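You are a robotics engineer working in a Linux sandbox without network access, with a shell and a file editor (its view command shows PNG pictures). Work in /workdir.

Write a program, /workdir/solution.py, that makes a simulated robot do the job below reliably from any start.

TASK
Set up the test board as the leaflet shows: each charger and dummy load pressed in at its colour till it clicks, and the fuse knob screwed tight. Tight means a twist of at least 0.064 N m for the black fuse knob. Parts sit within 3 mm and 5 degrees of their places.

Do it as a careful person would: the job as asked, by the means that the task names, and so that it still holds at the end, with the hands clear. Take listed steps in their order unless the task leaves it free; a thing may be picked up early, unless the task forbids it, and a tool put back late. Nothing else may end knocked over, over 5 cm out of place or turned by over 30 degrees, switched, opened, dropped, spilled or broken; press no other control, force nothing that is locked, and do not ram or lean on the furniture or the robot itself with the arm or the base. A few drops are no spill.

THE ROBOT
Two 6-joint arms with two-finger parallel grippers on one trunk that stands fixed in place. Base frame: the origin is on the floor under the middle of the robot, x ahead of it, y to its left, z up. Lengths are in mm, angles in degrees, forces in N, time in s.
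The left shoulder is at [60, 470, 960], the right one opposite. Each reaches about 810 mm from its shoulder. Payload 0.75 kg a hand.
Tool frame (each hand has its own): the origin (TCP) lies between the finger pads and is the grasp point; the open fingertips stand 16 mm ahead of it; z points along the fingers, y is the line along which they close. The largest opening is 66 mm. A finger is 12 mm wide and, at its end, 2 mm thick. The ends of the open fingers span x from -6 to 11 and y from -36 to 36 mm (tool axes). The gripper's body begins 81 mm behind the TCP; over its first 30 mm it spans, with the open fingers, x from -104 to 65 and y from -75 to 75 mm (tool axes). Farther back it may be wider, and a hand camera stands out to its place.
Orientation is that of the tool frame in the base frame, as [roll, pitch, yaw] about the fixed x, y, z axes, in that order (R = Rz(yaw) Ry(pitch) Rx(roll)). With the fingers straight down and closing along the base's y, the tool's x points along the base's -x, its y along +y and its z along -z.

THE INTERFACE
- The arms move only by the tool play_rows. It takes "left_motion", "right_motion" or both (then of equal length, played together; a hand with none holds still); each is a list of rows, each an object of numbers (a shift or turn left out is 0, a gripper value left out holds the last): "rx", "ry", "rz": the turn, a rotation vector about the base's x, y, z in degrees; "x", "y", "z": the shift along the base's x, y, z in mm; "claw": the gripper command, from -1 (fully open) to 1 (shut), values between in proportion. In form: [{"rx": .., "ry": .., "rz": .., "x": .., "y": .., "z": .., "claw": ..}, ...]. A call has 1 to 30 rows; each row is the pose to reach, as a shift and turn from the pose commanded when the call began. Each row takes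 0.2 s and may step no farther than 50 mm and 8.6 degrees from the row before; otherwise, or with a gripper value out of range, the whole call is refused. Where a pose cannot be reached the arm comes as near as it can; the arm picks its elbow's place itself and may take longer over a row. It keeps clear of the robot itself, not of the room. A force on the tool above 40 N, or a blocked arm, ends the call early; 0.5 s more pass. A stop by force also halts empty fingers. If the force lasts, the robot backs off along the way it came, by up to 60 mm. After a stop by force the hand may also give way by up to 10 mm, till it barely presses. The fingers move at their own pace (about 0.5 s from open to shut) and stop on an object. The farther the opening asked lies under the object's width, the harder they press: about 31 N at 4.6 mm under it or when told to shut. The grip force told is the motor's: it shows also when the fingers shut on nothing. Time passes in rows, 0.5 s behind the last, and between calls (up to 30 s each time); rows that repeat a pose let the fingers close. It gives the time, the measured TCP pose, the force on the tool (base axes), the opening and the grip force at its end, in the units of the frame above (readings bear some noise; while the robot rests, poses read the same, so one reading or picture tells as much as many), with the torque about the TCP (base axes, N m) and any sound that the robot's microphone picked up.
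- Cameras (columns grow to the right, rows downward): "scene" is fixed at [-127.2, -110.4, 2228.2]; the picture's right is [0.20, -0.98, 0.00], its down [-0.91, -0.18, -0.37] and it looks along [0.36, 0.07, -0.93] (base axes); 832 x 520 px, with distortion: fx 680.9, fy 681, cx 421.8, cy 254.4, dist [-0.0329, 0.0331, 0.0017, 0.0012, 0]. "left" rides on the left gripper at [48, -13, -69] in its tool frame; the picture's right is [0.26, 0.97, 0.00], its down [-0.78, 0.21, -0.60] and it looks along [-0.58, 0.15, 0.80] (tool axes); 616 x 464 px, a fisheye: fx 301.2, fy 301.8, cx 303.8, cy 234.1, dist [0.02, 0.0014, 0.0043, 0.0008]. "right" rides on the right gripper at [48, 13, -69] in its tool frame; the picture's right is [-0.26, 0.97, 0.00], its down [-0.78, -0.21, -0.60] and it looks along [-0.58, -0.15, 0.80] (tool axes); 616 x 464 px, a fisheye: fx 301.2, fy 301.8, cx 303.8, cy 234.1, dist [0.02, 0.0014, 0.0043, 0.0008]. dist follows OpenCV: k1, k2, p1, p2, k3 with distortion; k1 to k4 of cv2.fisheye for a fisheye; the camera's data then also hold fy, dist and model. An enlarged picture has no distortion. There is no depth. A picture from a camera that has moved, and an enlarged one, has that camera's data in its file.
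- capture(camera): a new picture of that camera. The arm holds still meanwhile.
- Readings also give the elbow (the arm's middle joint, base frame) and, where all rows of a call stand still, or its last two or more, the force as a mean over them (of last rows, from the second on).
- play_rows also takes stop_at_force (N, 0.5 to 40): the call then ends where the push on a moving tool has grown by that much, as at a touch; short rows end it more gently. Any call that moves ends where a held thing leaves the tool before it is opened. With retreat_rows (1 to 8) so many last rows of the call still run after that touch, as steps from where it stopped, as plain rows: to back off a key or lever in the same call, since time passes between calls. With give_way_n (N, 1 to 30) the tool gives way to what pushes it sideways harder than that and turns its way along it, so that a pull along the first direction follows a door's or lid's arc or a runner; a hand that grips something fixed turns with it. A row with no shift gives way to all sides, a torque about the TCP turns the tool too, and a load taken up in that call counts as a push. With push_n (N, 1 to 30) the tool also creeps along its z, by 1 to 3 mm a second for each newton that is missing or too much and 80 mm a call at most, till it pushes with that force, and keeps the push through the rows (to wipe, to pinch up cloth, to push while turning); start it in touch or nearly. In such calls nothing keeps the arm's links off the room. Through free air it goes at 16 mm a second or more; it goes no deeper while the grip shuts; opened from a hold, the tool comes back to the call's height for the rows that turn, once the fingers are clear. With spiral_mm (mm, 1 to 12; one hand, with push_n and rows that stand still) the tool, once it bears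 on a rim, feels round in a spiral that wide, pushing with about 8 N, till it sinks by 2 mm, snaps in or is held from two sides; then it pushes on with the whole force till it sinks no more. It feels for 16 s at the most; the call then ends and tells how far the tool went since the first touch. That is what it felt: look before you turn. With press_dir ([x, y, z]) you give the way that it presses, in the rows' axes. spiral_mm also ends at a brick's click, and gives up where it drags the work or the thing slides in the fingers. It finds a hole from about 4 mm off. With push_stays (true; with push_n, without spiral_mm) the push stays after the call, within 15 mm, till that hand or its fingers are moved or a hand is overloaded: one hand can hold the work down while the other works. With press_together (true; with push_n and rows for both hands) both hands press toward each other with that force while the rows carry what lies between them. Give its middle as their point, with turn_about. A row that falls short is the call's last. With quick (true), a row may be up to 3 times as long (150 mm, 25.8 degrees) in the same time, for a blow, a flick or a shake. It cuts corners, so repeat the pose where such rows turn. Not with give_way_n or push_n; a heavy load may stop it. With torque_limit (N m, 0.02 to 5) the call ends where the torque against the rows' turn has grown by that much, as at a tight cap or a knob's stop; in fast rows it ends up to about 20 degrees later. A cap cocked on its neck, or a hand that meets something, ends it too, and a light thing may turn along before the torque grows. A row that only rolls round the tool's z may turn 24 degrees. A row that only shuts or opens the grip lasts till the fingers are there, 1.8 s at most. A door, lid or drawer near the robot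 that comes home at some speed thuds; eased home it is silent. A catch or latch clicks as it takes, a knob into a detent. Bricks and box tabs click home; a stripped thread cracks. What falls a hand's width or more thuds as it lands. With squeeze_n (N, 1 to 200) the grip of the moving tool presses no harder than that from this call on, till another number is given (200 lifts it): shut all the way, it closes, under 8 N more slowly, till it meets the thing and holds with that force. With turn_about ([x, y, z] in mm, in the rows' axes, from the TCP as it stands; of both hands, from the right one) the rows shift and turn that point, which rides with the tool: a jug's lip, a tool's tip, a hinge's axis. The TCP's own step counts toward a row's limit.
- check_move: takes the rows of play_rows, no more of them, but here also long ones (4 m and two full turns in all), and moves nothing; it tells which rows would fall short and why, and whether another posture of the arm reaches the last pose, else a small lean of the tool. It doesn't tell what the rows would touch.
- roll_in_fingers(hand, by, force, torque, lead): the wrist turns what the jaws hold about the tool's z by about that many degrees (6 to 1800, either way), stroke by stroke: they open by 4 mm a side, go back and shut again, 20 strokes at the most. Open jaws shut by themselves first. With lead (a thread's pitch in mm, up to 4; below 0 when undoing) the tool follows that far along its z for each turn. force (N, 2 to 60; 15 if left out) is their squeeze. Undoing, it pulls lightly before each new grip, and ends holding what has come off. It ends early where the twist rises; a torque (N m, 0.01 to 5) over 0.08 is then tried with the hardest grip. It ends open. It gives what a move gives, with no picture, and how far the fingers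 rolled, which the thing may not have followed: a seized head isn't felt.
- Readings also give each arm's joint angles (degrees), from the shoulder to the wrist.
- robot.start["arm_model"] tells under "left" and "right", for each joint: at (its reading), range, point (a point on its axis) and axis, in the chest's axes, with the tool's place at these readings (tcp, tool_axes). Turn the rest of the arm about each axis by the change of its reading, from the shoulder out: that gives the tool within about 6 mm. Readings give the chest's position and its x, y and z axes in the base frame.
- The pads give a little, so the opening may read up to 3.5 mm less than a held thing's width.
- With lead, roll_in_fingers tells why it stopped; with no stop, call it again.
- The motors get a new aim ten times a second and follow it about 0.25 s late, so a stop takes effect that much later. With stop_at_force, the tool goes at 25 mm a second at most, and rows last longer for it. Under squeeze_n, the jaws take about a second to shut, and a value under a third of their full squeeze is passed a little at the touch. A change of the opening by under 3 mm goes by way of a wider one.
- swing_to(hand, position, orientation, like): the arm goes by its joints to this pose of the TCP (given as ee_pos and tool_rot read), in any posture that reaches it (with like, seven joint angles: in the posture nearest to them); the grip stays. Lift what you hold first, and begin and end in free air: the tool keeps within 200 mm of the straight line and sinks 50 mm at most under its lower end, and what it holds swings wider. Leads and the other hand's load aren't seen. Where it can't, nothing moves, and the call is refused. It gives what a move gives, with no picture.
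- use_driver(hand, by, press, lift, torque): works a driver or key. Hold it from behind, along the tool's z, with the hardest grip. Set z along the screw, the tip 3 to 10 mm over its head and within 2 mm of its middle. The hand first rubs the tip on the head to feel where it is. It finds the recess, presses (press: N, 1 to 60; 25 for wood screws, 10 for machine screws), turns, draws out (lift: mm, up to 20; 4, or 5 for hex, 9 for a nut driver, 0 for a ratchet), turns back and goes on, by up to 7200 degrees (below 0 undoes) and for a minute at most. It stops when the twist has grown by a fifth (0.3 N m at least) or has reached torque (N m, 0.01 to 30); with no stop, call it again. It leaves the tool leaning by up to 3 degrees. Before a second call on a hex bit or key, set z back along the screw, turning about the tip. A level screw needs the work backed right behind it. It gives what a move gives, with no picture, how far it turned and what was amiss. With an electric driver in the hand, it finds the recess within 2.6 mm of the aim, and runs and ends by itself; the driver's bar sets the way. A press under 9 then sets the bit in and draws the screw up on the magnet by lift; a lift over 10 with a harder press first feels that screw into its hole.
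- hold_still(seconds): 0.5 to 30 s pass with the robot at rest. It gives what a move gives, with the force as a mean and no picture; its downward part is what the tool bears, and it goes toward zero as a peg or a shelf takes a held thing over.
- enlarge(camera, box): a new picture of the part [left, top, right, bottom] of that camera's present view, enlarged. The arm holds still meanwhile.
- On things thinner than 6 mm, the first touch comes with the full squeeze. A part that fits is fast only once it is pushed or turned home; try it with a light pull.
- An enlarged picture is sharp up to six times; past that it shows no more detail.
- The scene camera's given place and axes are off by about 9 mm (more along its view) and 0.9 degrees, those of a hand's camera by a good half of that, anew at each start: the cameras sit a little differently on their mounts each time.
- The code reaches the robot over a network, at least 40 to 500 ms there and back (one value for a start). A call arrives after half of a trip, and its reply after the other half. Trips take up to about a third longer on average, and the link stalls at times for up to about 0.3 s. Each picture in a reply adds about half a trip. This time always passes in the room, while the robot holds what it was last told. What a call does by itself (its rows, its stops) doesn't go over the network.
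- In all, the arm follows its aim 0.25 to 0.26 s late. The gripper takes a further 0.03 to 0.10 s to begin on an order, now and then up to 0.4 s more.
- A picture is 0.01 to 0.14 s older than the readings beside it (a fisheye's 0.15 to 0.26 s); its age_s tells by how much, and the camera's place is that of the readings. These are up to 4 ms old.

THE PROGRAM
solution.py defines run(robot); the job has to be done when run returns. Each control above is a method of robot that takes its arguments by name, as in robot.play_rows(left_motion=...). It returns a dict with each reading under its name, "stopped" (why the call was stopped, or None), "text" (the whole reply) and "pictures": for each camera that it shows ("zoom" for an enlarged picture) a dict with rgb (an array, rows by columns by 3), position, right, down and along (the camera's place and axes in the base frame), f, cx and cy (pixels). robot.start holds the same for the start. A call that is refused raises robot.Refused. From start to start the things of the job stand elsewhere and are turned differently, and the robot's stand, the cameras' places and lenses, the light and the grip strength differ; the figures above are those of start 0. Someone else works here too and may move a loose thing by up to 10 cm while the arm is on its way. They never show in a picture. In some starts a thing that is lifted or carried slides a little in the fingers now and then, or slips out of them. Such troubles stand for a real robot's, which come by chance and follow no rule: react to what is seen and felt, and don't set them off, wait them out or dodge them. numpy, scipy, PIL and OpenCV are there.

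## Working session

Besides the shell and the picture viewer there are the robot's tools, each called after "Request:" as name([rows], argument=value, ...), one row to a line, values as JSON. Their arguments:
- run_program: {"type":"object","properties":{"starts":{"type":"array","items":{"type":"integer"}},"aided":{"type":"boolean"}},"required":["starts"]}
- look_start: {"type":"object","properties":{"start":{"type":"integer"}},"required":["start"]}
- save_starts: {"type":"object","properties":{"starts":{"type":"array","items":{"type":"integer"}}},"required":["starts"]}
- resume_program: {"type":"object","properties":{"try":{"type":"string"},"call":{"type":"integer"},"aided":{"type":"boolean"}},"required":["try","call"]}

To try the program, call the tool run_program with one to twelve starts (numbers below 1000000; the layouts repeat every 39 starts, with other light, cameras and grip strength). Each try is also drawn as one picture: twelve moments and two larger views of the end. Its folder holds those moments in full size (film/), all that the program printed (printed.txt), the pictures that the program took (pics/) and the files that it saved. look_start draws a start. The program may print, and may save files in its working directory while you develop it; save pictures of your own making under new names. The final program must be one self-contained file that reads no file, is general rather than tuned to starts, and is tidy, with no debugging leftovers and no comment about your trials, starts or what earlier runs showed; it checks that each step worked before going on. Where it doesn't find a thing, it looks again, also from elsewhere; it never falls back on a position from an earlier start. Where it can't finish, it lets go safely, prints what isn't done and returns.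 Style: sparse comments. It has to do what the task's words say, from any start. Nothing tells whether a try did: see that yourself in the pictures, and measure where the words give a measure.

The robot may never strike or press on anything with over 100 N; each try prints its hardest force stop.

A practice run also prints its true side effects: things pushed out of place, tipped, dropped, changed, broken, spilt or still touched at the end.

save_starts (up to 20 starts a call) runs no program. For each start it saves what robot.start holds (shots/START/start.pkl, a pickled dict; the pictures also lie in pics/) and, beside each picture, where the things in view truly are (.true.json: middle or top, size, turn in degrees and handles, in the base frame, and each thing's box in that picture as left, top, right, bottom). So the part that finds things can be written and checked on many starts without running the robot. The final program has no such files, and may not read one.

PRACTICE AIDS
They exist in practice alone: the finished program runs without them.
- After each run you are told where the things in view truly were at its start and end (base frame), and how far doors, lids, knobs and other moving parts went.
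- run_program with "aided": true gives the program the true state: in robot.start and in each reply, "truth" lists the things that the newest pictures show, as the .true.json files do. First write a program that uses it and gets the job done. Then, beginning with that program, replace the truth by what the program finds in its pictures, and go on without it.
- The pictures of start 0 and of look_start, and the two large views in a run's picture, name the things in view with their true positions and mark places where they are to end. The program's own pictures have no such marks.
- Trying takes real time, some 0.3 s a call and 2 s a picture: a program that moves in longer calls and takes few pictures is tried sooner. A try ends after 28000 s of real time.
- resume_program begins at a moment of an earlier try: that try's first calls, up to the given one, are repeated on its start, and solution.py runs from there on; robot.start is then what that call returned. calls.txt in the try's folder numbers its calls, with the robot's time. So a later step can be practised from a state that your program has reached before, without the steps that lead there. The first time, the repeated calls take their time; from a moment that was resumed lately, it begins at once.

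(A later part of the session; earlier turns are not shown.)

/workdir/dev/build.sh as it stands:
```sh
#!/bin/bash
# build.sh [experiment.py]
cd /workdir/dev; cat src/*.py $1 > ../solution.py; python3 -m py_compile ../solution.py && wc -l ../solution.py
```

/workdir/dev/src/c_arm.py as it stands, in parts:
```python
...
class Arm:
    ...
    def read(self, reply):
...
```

Request:
run_program(starts=[82])

```text
start 82: the program crashed; ended at 14 s after 6 calls; force stops 0; side effects: none; picture: runs/029_start82/film.png
truly, at the start (base frame, mm): test board middle [618.0, 36.0, 772.0], turned 16.0 degrees; red charger middle [601.0, 309.0, 788.0], turned -89.0 degrees; red dummy load middle [481.0, -318.0, 792.0], turned -95.0 degrees; white charger middle [579.0, 456.0, 762.0], turned 85.0 degrees; white dummy load middle [619.0, -262.0, 792.0], turned -95.0 degrees; blue charger middle [712.0, 218.0, 762.0], turned 169.0 degrees; blue dummy load middle [487.0, -250.0, 792.0], turned -95.0 degrees; yellow charger middle [600.0, 377.0, 788.0], turned -89.0 degrees; yellow dummy load middle [547.0, -324.0, 792.0], turned -95.0 degrees; green charger middle [535.0, 308.0, 788.0], turned -89.0 degrees; green dummy load middle [553.0, -256.0, 792.0], turned -95.0 degrees; black fuse knob middle [705.0, -369.0, 769.0], turned 167.0 degrees; charger block middle [601.0, 343.0, 763.0], turned -89.0 degrees; packing tape roll middle [728.0, 534.0, 774.0], turned -112.0 degrees; load block middle [550.0, -290.0, 763.0], turned -95.0 degrees; free end of the full spare tape roll middle [424.0, 740.0, 984.0], turned to 0.0 degrees (shut -10.0, open 178.0)
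truly, at the end (base frame, mm): test board middle [618.0, 36.0, 772.0], turned 16.0 degrees; red charger middle [601.0, 309.0, 788.0], turned -89.0 degrees; red dummy load middle [481.0, -318.0, 792.0], turned -95.0 degrees; white charger middle [579.0, 456.0, 762.0], turned 85.0 degrees; white dummy load middle [619.0, -262.0, 792.0], turned -95.0 degrees; blue charger middle [712.0, 218.0, 762.0], turned 169.0 degrees; blue dummy load middle [487.0, -250.0, 792.0], turned -95.0 degrees; yellow charger middle [600.0, 377.0, 788.0], turned -89.0 degrees; yellow dummy load middle [547.0, -324.0, 792.0], turned -95.0 degrees; green charger middle [535.0, 308.0, 788.0], turned -89.0 degrees; green dummy load middle [553.0, -256.0, 792.0], turned -95.0 degrees; black fuse knob middle [705.0, -369.0, 769.0], turned 167.0 degrees; twelve volt two amp adapter box lid middle [200.0, 814.0, 1008.0], turned to -0.0 degrees (shut 0.0, open 170.0); free end of the full spare tape roll middle [424.0, 740.0, 984.0], turned to 0.0 degrees (shut -10.0, open 178.0); twelve volt two amp adapter box middle [200.0, 810.0, 984.0], turned -87.0 degrees; full spare tape roll middle [410.0, 800.0, 984.0], turned -90.0 degrees
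truly, parts that move: free end of the full spare tape roll turns from -10 (shut) to 178 (open) degrees: 0 at the start, 0 to 0 on the way, 0 at the end; twelve volt two amp adapter box lid turns from 0 (shut) to 170 (open) degrees: -0 at the start, -0 to -0 on the way, -0 at the end
Not done: the red charger is not mounted, the white charger is not mounted, the blue charger is not mounted, the yellow charger is not mounted, the green charger is not mounted, the red load is not mounted, the white load is not mounted, the blue load is not mounted, the yellow load is not mounted, the green load is not mounted, the black knob is not mounted, the knob is not tight
Traceback (most recent call last):
  File "solution.py", line 2038, in run
    job.work()
    ~~~~~~~~^^
  File "solution.py", line 1995, in work
    self.prepare()
    ~~~~~~~~~~~~^^
  File "solution.py", line 1536, in prepare
    views = [self.overview(centre) for centre in OVERVIEWS]
             ~~~~~~~~~~~~~^^^^^^^^
  File "solution.py", line 1509, in overview
    return self.overlook(self.nearest(centre), patch(centre, half), (half * 1.1 + 165, half * 1.1 + 295), 820 + half)
           ~~~~~~~~~~~~~^^^^^^^^^^^^^^^^^^^^^^^^^^^^^^^^^^^^^^^^^^^^^^^^^^^^^^^^^^^^^^^^^^^^^^^^^^^^^^^^^^^^^^^^^^^^^
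  File "solution.py", line 1501, in overlook
    return arm.look(points)
           ~~~~~~~~^^^^^^^^
  File "solution.py", line 2086, in _l
    v=_look(self,points); P=self.part
  File "solution.py", line 586, in look
    view = View(self.call(self.robot.enlarge, camera=self.side, box=box)["pictures"]["zoom"], white=self.white)
                ~~~~~~~~~^^^^^^^^^^^^^^^^^^^^^^^^^^^^^^^^^^^^^^^^^^^^^^^
  File "solution.py", line 413, in call
    self.read(reply)
    ~~~~~~~~~^^^^^^^
  File "solution.py", line 2052, in _r
    _calls[0]=round(reply['time_s'])
                    ~~~~~^^^^^^^^^^
KeyError: 'time_s'
```

```bash
cd /workdir/dev; python3 - <<'E'
p='src/c_arm.py'; s=open(p).read()
s=s.replace('''        self.read(reply)
        return reply
''','''        if control != self.robot.enlarge:
            self.read(reply)
        return reply
''')
s=s.replace("        if control != self.robot.enlarge:\n","        if self.side + \"_ee_pos\" in reply:\n")
open(p,'w').write(s)
E
./build.sh x_trace.py
```

```text
2089 ../solution.py
```

Request:
run_program(starts=[82])

```text
start 82: the program ran to its end; ended at 1129 s after 540 calls; force stops 0; side effects: none; picture: runs/030_start82/film.png
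truly, at the start (base frame, mm): test board middle [618.0, 36.0, 772.0], turned 16.0 degrees; red charger middle [601.0, 309.0, 788.0], turned -89.0 degrees; red dummy load middle [481.0, -318.0, 792.0], turned -95.0 degrees; white charger middle [579.0, 456.0, 762.0], turned 85.0 degrees; white dummy load middle [619.0, -262.0, 792.0], turned -95.0 degrees; blue charger middle [712.0, 218.0, 762.0], turned 169.0 degrees; blue dummy load middle [487.0, -250.0, 792.0], turned -95.0 degrees; yellow charger middle [600.0, 377.0, 788.0], turned -89.0 degrees; yellow dummy load middle [547.0, -324.0, 792.0], turned -95.0 degrees; green charger middle [535.0, 308.0, 788.0], turned -89.0 degrees; green dummy load middle [553.0, -256.0, 792.0], turned -95.0 degrees; black fuse knob middle [705.0, -369.0, 769.0], turned 167.0 degrees; charger block middle [601.0, 343.0, 763.0], turned -89.0 degrees; packing tape roll middle [728.0, 534.0, 774.0], turned -112.0 degrees; load block middle [550.0, -290.0, 763.0], turned -95.0 degrees; free end of the full spare tape roll middle [424.0, 740.0, 984.0], turned to 0.0 degrees (shut -10.0, open 178.0)
truly, at the end (base frame, mm): test board middle [383.0, -169.0, 772.0], turned 71.0 degrees; red charger middle [325.0, -309.0, 809.0], turned -109.0 degrees; red dummy load middle [325.0, -311.0, 857.0], turned -109.0 degrees; white charger middle [345.0, -251.0, 808.0], turned 71.0 degrees; white dummy load middle [345.0, -251.0, 855.0], turned -109.0 degrees; blue charger middle [364.0, -194.0, 808.0], turned 71.0 degrees; blue dummy load middle [365.0, -192.0, 856.0], turned -109.0 degrees; yellow charger middle [383.0, -137.0, 808.0], turned -109.0 degrees; yellow dummy load middle [383.0, -137.0, 855.0], turned -108.0 degrees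; green charger middle [402.0, -81.0, 808.0], turned -109.0 degrees; green dummy load middle [402.0, -81.0, 855.0], turned -109.0 degrees; black fuse knob middle [422.0, -21.0, 795.0], turned 130.0 degrees; twelve volt two amp adapter box lid middle [200.0, 814.0, 1008.0], turned to -0.0 degrees (shut 0.0, open 170.0); twelve volt two amp adapter box middle [200.0, 810.0, 984.0], turned -87.0 degrees; free end of the full spare tape roll middle [424.0, 740.0, 984.0], turned to 0.0 degrees (shut -10.0, open 178.0); full spare tape roll middle [410.0, 800.0, 984.0], turned -90.0 degrees
truly, parts that move: free end of the full spare tape roll turns from -10 (shut) to 178 (open) degrees: 0 at the start, 0 to 0 on the way, 0 at the end; twelve volt two amp adapter box lid turns from 0 (shut) to 170 (open) degrees: -0 at the start, -0 to -0 on the way, -0 at the end; gashed adapter box lid turns from 0 (shut) to 170 (open) degrees: -0 at the start, -0 to -0 on the way, -0 at the end; flat adapter box lid turns from 0 (shut) to 170 (open) degrees: -0 at the start, -0 to -0 on the way, -0 at the end; long box lid turns from 0 (shut) to 170 (open) degrees: -0 at the start, -0 to -0 on the way, -0 at the end; small flat box lid turns from 0 (shut) to 170 (open) degrees: -0 at the start, -0 to -0 on the way, -0 at the end
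Trying again: the green load did not go home
Trying again: the seat of the green load was not where it should be
Trying again: the seat of the green load was not where it should be
The board is set up.
```

```bash
cd /workdir; cut -c1-200 runs/030_start82/trace.txt
```

```text
133 --- advance wall 250 cpu 51
166 refined red charger True (1.99 2.42)
174 gripped red charger left 0.92 34.70 36 [-20.61 39.43 82.34 17.83 38.17 -29.49]
174 plan 24 10.47 False
181 held red charger 0.82 120 [ 1.64 0.85 -0.09] [0.32 0.2 0.02]
181 seat 1.00 195 [0.09 0.21 0.03] [ 0.07 0.1 -0.02]
194 hover 0.92 [-1.04 0.89 4.87] [-45.16 48.67 55.62 -11.84 57.76 37.71]
195 in [ 0.26 0.93 -0.82]
197 down 8 [-0.17 0.5 -5.96]
199 down 19.00 [ -0.1 0.36 -13.53]
202 SOUND ['heard: snap']
202 pressed 10 True
202 home True [ 0.16 0.38 -19.56]
207 --- advance wall 383 cpu 58
207 cost now 460.99
207 tow 145.49 red charger right 16 [472.21 -2.44 795. ] [ 324.34 -172.03 795. ] -0.83
231 gripped red charger right 0.51 35.00 36.00 [38.38 54.01 53.79 37.64 60.61 99.83]
234 haul [610.41 20.72 16.23] [ 2.04 1.63 -0. ] [-0. -0. -3.] [ 2.33 -0.71 1.7 -0.36 2.23 -0.11] 35.20
236 haul [580.24 -0.98 19.97] [ 1.76 0.79 -0. ] [ 0.83 0.91 -3. ] [ 1.76 -0.62 1.72 -0.87 2.27 0.24] 34.80
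240 haul [550.45 -23.45 23.29] [ 1.36 0.17 -0. ] [ 1.41 1.44 -3. ] [ 1.2 -0.58 1.86 -1.12 2.22 0.21] 35.20
242 haul [520.88 -47.47 26.45] [ 0.92 1.08 -0. ] [ 1.79 1.68 -3. ] [ 0.8 -0.33 1.64 -1.25 2.42 0.19] 35.20
246 haul [491.81 -72.02 29.24] [-0.01 0.92 -0. ] [ 2.15 2.15 -3. ] [ 0.6 -0.33 1.77 -1.42 2.27 0.13] 35.20
249 haul [464.01 -96.29 31.64] [-1.68 0.07 -0. ] [ 2.24 2.48 -3. ] [ 0.58 -0.47 2.17 -1.73 1.96 0.39] 35.20
250 haul [ 457.34 -101.01 31.89] [-0.35 -0.28 -0. ] [ 1.79 2.37 -3. ] [ 1.3 -0.4 2.2 -1.48 1.85 0.12] 35.20
252 pressed 4 True
257 expected [ 457.34 -101.01 31.89]
260 found [458.37 -96.12 32.89]
260 cost now 141.15
260 tow 124.48 red charger right 4 [ 326.99 -169.18 795. ] [ 319.49 -213.55 795. ] -1.00
274 gripped red charger right 0.86 34.70 36.00 [ 48.32 21.28 106.18 1.29 51.08 106.64]
276 haul [ 450.52 -108.18 34.83] [ 3.64 6.6 -0. ] [-0. -0. -3.] [-1.51 -0.11 1.58 -0.48 2.11 -0.29] 34.80
278 haul [ 440.66 -130.57 38.81] [1.99 3.23 0. ] [ 1.46 2.24 -3. ] [-2.07 -0.44 1.63 -0.79 1.99 -0.27] 35.00
280 pressed 4 True
285 expected [ 440.66 -130.57 38.81]
288 found [ 440.61 -127.18 39.36]
288 cost now 117.52
298 refined green charger True (1.90 0.70)
307 gripped green charger left 0.52 34.80 36 [-25.42 28.3 108.19 54.64 20.07 -70.13]
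307 plan 34 8.22 False
313 held green charger 0.86 135 [-0.09 0.92 -0.58] [-0.06 0.84 0.23]
313 seat 0.97 134 [ 0.97 -0.41 -0.58] [ 0.04 0.09 -0.01]
320 hover 0.99 [0.28 0.85 2.01] [-50.25 55.49 47.09 1.74 43.83 3.13]
321 in [-0.39 -0.67 -2. ]
323 down 8 [-0.35 -0.57 -5.46]
325 down 19.00 [ -0.35 -0.36 -13.05]
328 SOUND ['heard: snap']
328 pressed 10 True
328 home True [ -0.27 -0.47 -18.97]
333 --- advance wall 584 cpu 68
333 cost now 117.52
333 tow 23.60 green charger left 8 [503.85 -62.38 795. ] [446.62 25.66 795. ] -0.83
347 gripped green charger left 0.84 35.00 36.00 [-50.48 57.29 46.52 2.94 44.53 2.7 ]
349 haul [ 437.49 -120.66 41.65] [ 0.31 -0.61 -0. ] [-0. -0. -3.] [ 2.83 -0.98 1.67 1.21 1.41 -0.37] 35.00
352 haul [427.01 -91.84 50.33] [-0.52 -3.7 -0. ] [ 0.21 -0.28 -3. ] [ 3.52 -0.51 1.26 1.22 1.97 -0.3 ] 35.20
355 haul [415.63 -61.91 58.56] [-0.66 -3.81 -0. ] [ 0.73 -1.38 -3. ] [ 3.16 -0.46 1.46 0.48 2.35 0.02] 35.20
357 haul [410.43 -55.78 61.03] [ 1.35 -2.15 -0. ] [ 1.16 -2.43 -3. ] [-0.66 -0.6 1.27 -0.39 1.48 0.09] 35.20
359 pressed 4 True
364 expected [410.43 -55.78 61.03]
373 found [412.23 -57.51 60. ]
373 cost now 17.68
385 refined yellow charger True (0.50 0.91)
396 gripped yellow charger left 1.00 22.80 24 [ -2.12 49.42 62.06 -22.19 71.47 98.39]
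396 plan 24 9.70 False
402 held yellow charger 0.74 131 [-0.06 1.62 1.73] [-0.3 -0.22 0.59]
402 seat 0.99 133 [ 0.6 -1.62 -0.72] [-0.05 -0.05 -0.05]
406 hover 0.79 [-0.63 -1.39 4.25] [-46.97 58.72 35.88 -19.99 81.56 77.89]
408 in [ 0.09 0.52 -1.46]
410 down 8 [-0.06 0.05 -7.53]
411 down 19.00 [ -0.76 0.26 -14.97]
414 SOUND ['heard: snap']
414 pressed 10 True
414 home True [ -0.49 -0.1 -18.88]
419 --- advance wall 725 cpu 75
426 refined white charger True (0.42 0.51)
438 gripped white charger left 1.18 42.80 44 [-3.26 48.89 66.45 2.96 66.61 94.87]
438 plan 90 20.96 True
444 held white charger 0.73 119 [1.02 1.38 0.42] [-0.39 0.07 0.02]
454 --- advance wall 776 cpu 78
461 refined white charger True (0.79 1.66)
472 gripped white charger left 0.90 35.40 36 [-25.89 42.38 95.31 13.7 85.44 12.39]
472 plan 48 7.84 False
482 held white charger 0.85 139 [1.19 0.12 1.66] [-0.08 0.34 -0.15]
482 seat 0.99 171 [ 0.51 -0.86 -0.97] [ 0.13 -0.07 0.21]
486 hover 0.97 [0.07 0.83 2.05] [-73.12 49.83 62.88 54.76 41.95 -73.46]
488 in [-0.04 -0.57 -2.47]
489 down 8 [ 0.09 -0.38 -5.28]
491 down 19.00 [ 0.78 0.07 -12.86]
494 SOUND ['heard: snap']
494 pressed 10 True
494 home True [ 0.14 0.21 -19.03]
499 --- advance wall 873 cpu 81
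499 cost now 13.68
499 tow 12.67 red charger right 10 [ 328.58 -182.42 795. ] [ 322.34 -317.28 795. ] -1.00
518 gripped red charger right 0.33 34.70 36.00 [ 46.79 20.24 108.03 1.62 50.15 77.48]
521 haul [407.69 -72.18 61.19] [ 1.47 6.38 -0. ] [-0. -0. -3.] [-3.23 -0.25 1.74 -1.77 1.95 -0.2 ] 34.90
524 haul [ 398.06 -110.11 64.2 ] [ 2.12 2.02 -0. ] [ 0.78 2.03 -3. ] [-3.69 -0.28 1.59 -2.1 1.77 -0.36] 35.20
527 haul [ 389.54 -149.45 67.09] [ 1.79 2.92 -0. ] [ 1.53 2.74 -3. ] [-3.66 -0.2 1.22 -2.22 1.45 0.14] 35.30
530 haul [ 384.1 -179.6 69.27] [ 0.7 -0.93 -0. ] [ 2.17 3.72 -3. ] [-4.16 -0.46 1.21 -2.2 1.39 -0.34] 35.30
531 pressed 4 True
537 expected [ 384.1 -179.6 69.27]
540 found [ 381.14 -174.27 70.77]
540 cost now 6.35
557 refined blue charger True (0.61 0.96)
568 gripped blue charger left 0.98 42.80 44 [-25.41 63.68 44.81 16.23 40.09 159.91]
568 plan 90 10.65 True
588 held blue charger 0.62 76 [-1.36 -0.85 0.15] [0.36 1.16 0.21]
598 --- advance wall 1059 cpu 88
613 refined blue charger True (0.73 0.73)
625 gripped blue charger right 0.93 35.00 36 [ 75.06 53.78 66.18 -35.57 68.34 114.53]
625 plan 55 3.72 False
633 held blue charger 0.93 126 [-1.98 0.21 0.32] [-0.15 0.18 -0.17]
633 seat 1.00 112 [-0.24 0.2 -0.65] [ 0.23 0.03 -0.1 ]
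643 hover 1.27 [ 1.53 -0.87 4.4 ] [ 24.88 47.08 74.1 37.12 100.63 38.85]
645 in [ 0.1 0.52 -1.06]
646 down 8 [-0.2 0.35 -7.09]
648 down 19.00 [ -0.05 0.64 -13.33]
651 SOUND ['heard: snap']
651 pressed 10 True
651 home True [ -0.48 0.4 -18.81]
656 --- advance wall 1171 cpu 92
656 cost now 2.35
661 refined blue load True (1.76 0.85)
670 gripped blue load right 0.33 20.80 22 [26.74 36.16 85.63 1.67 56.9 33.64]
670 plan 0 11.18 False
674 held blue load 0.71 115 [-0.13 0.01 -0.51] [-0.49 0.2 -0.1 ]
674 seat 0.92 100 [ 0.69 1.63 -0.03] [-1.51 0.27 0.02]
684 hover 1.03 [ 0.77 -1. 3.28] [42.69 18.97 99.2 0.1 62.1 63.74]
685 in [-0.1 -0.29 -4.27]
686 SOUND ['heard: snap']
686 down 6.50 [ 0.1 -0.64 -6.72]
686 pressed 4 True
686 home True [ 0.1 -0.64 -6.72]
692 --- advance wall 1243 cpu 96
694 refined yellow load True (1.92 0.89)
709 gripped yellow load right 0.42 20.90 22 [16.34 40.34 77.58 1.32 59.73 23.27]
709 plan 0 11.17 False
714 held yellow load 0.75 122 [-0.2 0. -0.57] [-0.41 0.01 0.02]
714 seat 0.93 101 [ 0.4 -0.05 -0.5 ] [-0.22 -0.04 0.12]
723 hover 0.90 [ 0.72 -0.86 4.46] [45.7 26.81 86.12 0.77 65.97 66. ]
724 in [-0.19 -0.14 -3.82]
726 SOUND ['heard: snap']
726 down 6.50 [ 0.15 -0.23 -6.33]
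726 pressed 4 True
726 home True [ 0.15 -0.23 -6.33]
731 --- advance wall 1309 cpu 99
733 refined red load True (2.14 0.49)
744 gripped red load right 0.56 20.80 22 [19.22 30.88 95.84 1.98 51.5 25.8 ]
744 plan 0 11.19 False
749 held red load 0.76 123 [ 0.43 -0.29 -0.46] [-0.07 0.1 0.09]
749 seat 0.94 99 [-1.13 -2.52 0.71] [ 2.61 -0.69 -0.13]
757 hover 0.78 [ 1.61 -0.46 3.32] [ 29.15 0.27 125.95 4.03 50.85 47.9 ]
758 in [-0.72 0.9 -3.09]
760 down 6.50 [-0.22 0.08 -5.32]
761 SOUND ['heard: snap']
761 pressed 7 True
761 home True [-0.1 0.06 -6.94]
766 --- advance wall 1372 cpu 101
770 refined green load True (2.77 0.95)
778 gripped green load right 0.69 21.20 22 [22.86 46.45 66.22 1.6 65.67 29.61]
778 plan 0 11.18 False
782 held green load 0.89 96 [-21.33 1.04 0.61] [ -1.6 -29.45 -0.23]
782 seat 0.82 107 [1. 0.48 0.06] [-0.53 0.2 0.4 ]
788 held green load 0.90 97 [-0.81 -0.02 0.12] [-0.05 -0.02 0.05]
788 seat 0.64 66 [1.05 0.37 0.14] [-0.46 -1.12 -0.01]
795 hover 1.14 [ 1.23 -0.84 3.48] [40.07 48.86 50.14 24.6 94.94 59.51]
796 in [ 1.86 -1.23 -0.42]
798 down 6.50 [ 3.03 -1.22 -5.94]
809 pressed 25 False
809 home False [ 0.31 0.65 -16.7 ]
809 TROUBLE the green load did not go home
815 --- advance wall 1461 cpu 106
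817 held green load 0.80 86 [0.01 0.06 1.1 ] [ 0.25 0.23 -0.25]
817 seat 0.52 53 [-4.53 1.3 0.23] [0.74 2.08 0.66]
821 TROUBLE the seat of the green load was not where it should be
824 --- advance wall 1484 cpu 109
827 held green load 0.89 96 [-0.18 0.14 -0.18] [ 0. 0. -0.08]
827 seat 0.52 53 [-5.23 1.83 0.04] [0.52 1.52 1.18]
831 TROUBLE the seat of the green load was not where it should be
834 --- advance wall 1508 cpu 111
839 held green load 0.90 97 [ 0.12 -0.08 -0.36] [-0.04 -0. -0.04]
848 --- advance wall 1535 cpu 112
857 refined white load True (2.04 1.45)
869 gripped white load right 0.60 21.00 22 [21.67 51.06 57.73 -4.24 59.35 30.78]
869 plan 12 10.90 False
876 held white load 0.88 141 [-0.35 -0.34 3.55] [ 0.7 0.76 -0.16]
876 seat 0.81 98 [-0.6 0.11 -0.86] [-0.06 0.76 -0.06]
885 hover 0.61 [-1.09 0.38 3.69] [ 43.41 5.1 119.74 -11.61 48.15 72.63]
886 in [-0.72 -0.05 -2.06]
888 down 6.50 [-0.2 0.53 -6.34]
889 SOUND ['heard: snap']
889 pressed 7 True
889 home True [-0.24 1.14 -7.64]
894 --- advance wall 1617 cpu 118
899 refined green load True (1.96 0.78)
910 gripped green load right 0.61 20.70 22 [ 0.89 53.44 63.15 0.11 81.84 -2.68]
910 plan 70 21.58 True
916 held green load 0.80 142 [ 0.04 0.31 -0.04] [ 0.08 -0.42 -0.29]
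925 --- advance wall 1667 cpu 121
933 refined green load True (1.20 0.57)
943 gripped green load right 0.46 20.80 22 [ 8.99 44.04 89.15 -14.79 77.67 -19.91]
943 plan 55 8.43 False
951 held green load 0.87 120 [ 0.95 -0.09 -0.31] [ 0.04 -0.18 -0.15]
951 seat 0.91 78 [ 0.78 -0.36 -0.71] [ 0.02 0.16 -0.46]
958 hover 0.91 [-0.34 -0.17 3.3 ] [ 67.7 36.08 86.57 -56.88 67.16 117.35]
959 in [ 0.84 0.59 -3.71]
961 down 6.50 [ 0.51 0.99 -5.25]
962 SOUND ['heard: snap']
962 pressed 7 True
962 home True [ 0.18 0.92 -6.08]
967 --- advance wall 1744 cpu 126
967 cost now 0.85
972 refined black knob True (1.46 5.25)
980 gripped black knob right 0.82 24.40 26 [ 6.89 55.35 55.27 8.13 44.42 -14.78]
980 plan 24 8.39 False
987 held black knob 0.71 77 [-0.16 0.17 1.54] [-0.37 1.05 0.17]
987 seat 1.00 83 [ 0.41 -0.18 0.11] [0.17 0.18 0.05]
998 hover 0.59 [-0.77 0.22 2.88] [ 59.58 48.18 59.37 -23.53 67.51 87.65]
999 in [ 0.8 0.29 -5.56]
1000 down 8 [ 2.32 1.12 -11.76]
1002 down 15.00 [ 1.99 1.58 -12. ]
1003 pressed 4 False
1003 home True [ 0.25 -0.15 -15.44]
1014 knob 0.85 82 [ 0.47 -0.49 3.15] 42 right
1037 stroke 42 25.00 -0.07 0.04 0.65 [0.32 0.45 2.37]
1040 stroke 84 25.10 -0.07 0.06 0.58 [0.72 0.55 1.67]
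1044 stroke 126 25.10 -0.07 0.05 0.60 [0.73 0.85 1.88]
1048 stroke 168 25.10 -0.07 0.03 0.71 [ 0.32 0.86 -0.34]
1052 stroke 210 24.90 -0.07 0.10 0.53 [0.62 0.76 0.56]
1056 stroke 252 24.90 -0.07 0.10 0.56 [0.63 1.26 0.46]
1060 stroke 294 24.90 -0.07 0.04 0.88 [0.51 0.76 0.46]
1063 stroke 336 24.90 -0.07 0.09 0.62 [ 0.22 0.36 -1.8 ]
1067 stroke 378 24.90 -0.07 0.07 0.60 [ 0.2 -0.35 -1.5 ]
1071 stroke 420 24.90 -0.07 0.09 0.52 [-0.11 -0.54 -2.81]
1075 stroke 462 24.90 -0.07 0.07 0.46 [-0.21 -0.54 -2.4 ]
1079 stroke 504 25.10 -0.07 0.07 0.57 [ 0.22 -0.05 0.1 ]
1083 stroke 546 25.10 -0.07 0.05 0.84 [0.73 1.15 2.17]
1086 stroke 588 25.10 -0.07 0.07 0.64 [ 0.51 0.96 -0.55]
1090 stroke 630 25.10 -0.07 0.04 0.64 [ 0.61 1.06 -0.35]
1094 stroke 672 25.10 -0.07 0.03 0.58 [ 0.3 0.26 -0.83]
1098 stroke 702 25.00 -0.07 0.09 0.42 [ 0.1 -0.35 1.08]
1102 stroke 732 25.00 -0.07 0.10 0.83 [0.31 0.16 1.38]
1114 shows red charger 0.95 95 0.54 [-0.79 -1.14 -0.36]
1114 shows white charger 0.97 106 0.06 [-0.49 -0.8 3.14]
1114 shows blue charger 0.98 101 0.55 [-0.44 0.07 -0.98]
1114 shows red load 0.78 85 0.29 [0.15 0.56 0.5 ]
1114 shows white load 1.00 108 0.30 [-0.07 -1.9 -4.66]
1114 shows blue load 0.75 81 0.45 [ 0.33 1.88 -1.48]
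1118 shows white charger 0.78 85 0.08 [-0.23 -0.26 0.88]
1118 shows red load 0.76 82 0.40 [-0.43 0.11 2. ]
1120 shows white charger 0.88 101 0.13 [ 0.26 0.65 -0.09]
1120 MISSED white charger
1124 shows yellow charger 0.88 111 0.49 [ 0.49 -0.03 1.31]
1124 shows green charger 0.99 100 0.55 [ 0.61 -0.39 -1.95]
1124 shows yellow load 0.99 107 0.49 [ 0.87 -0.51 -2.2 ]
1124 shows green load 0.90 97 0.50 [ 2.07 -0.98 -0.9 ]
1124 shows black knob 0.72 71 0.57 [ 0.08 -0.2 -0.04]
```

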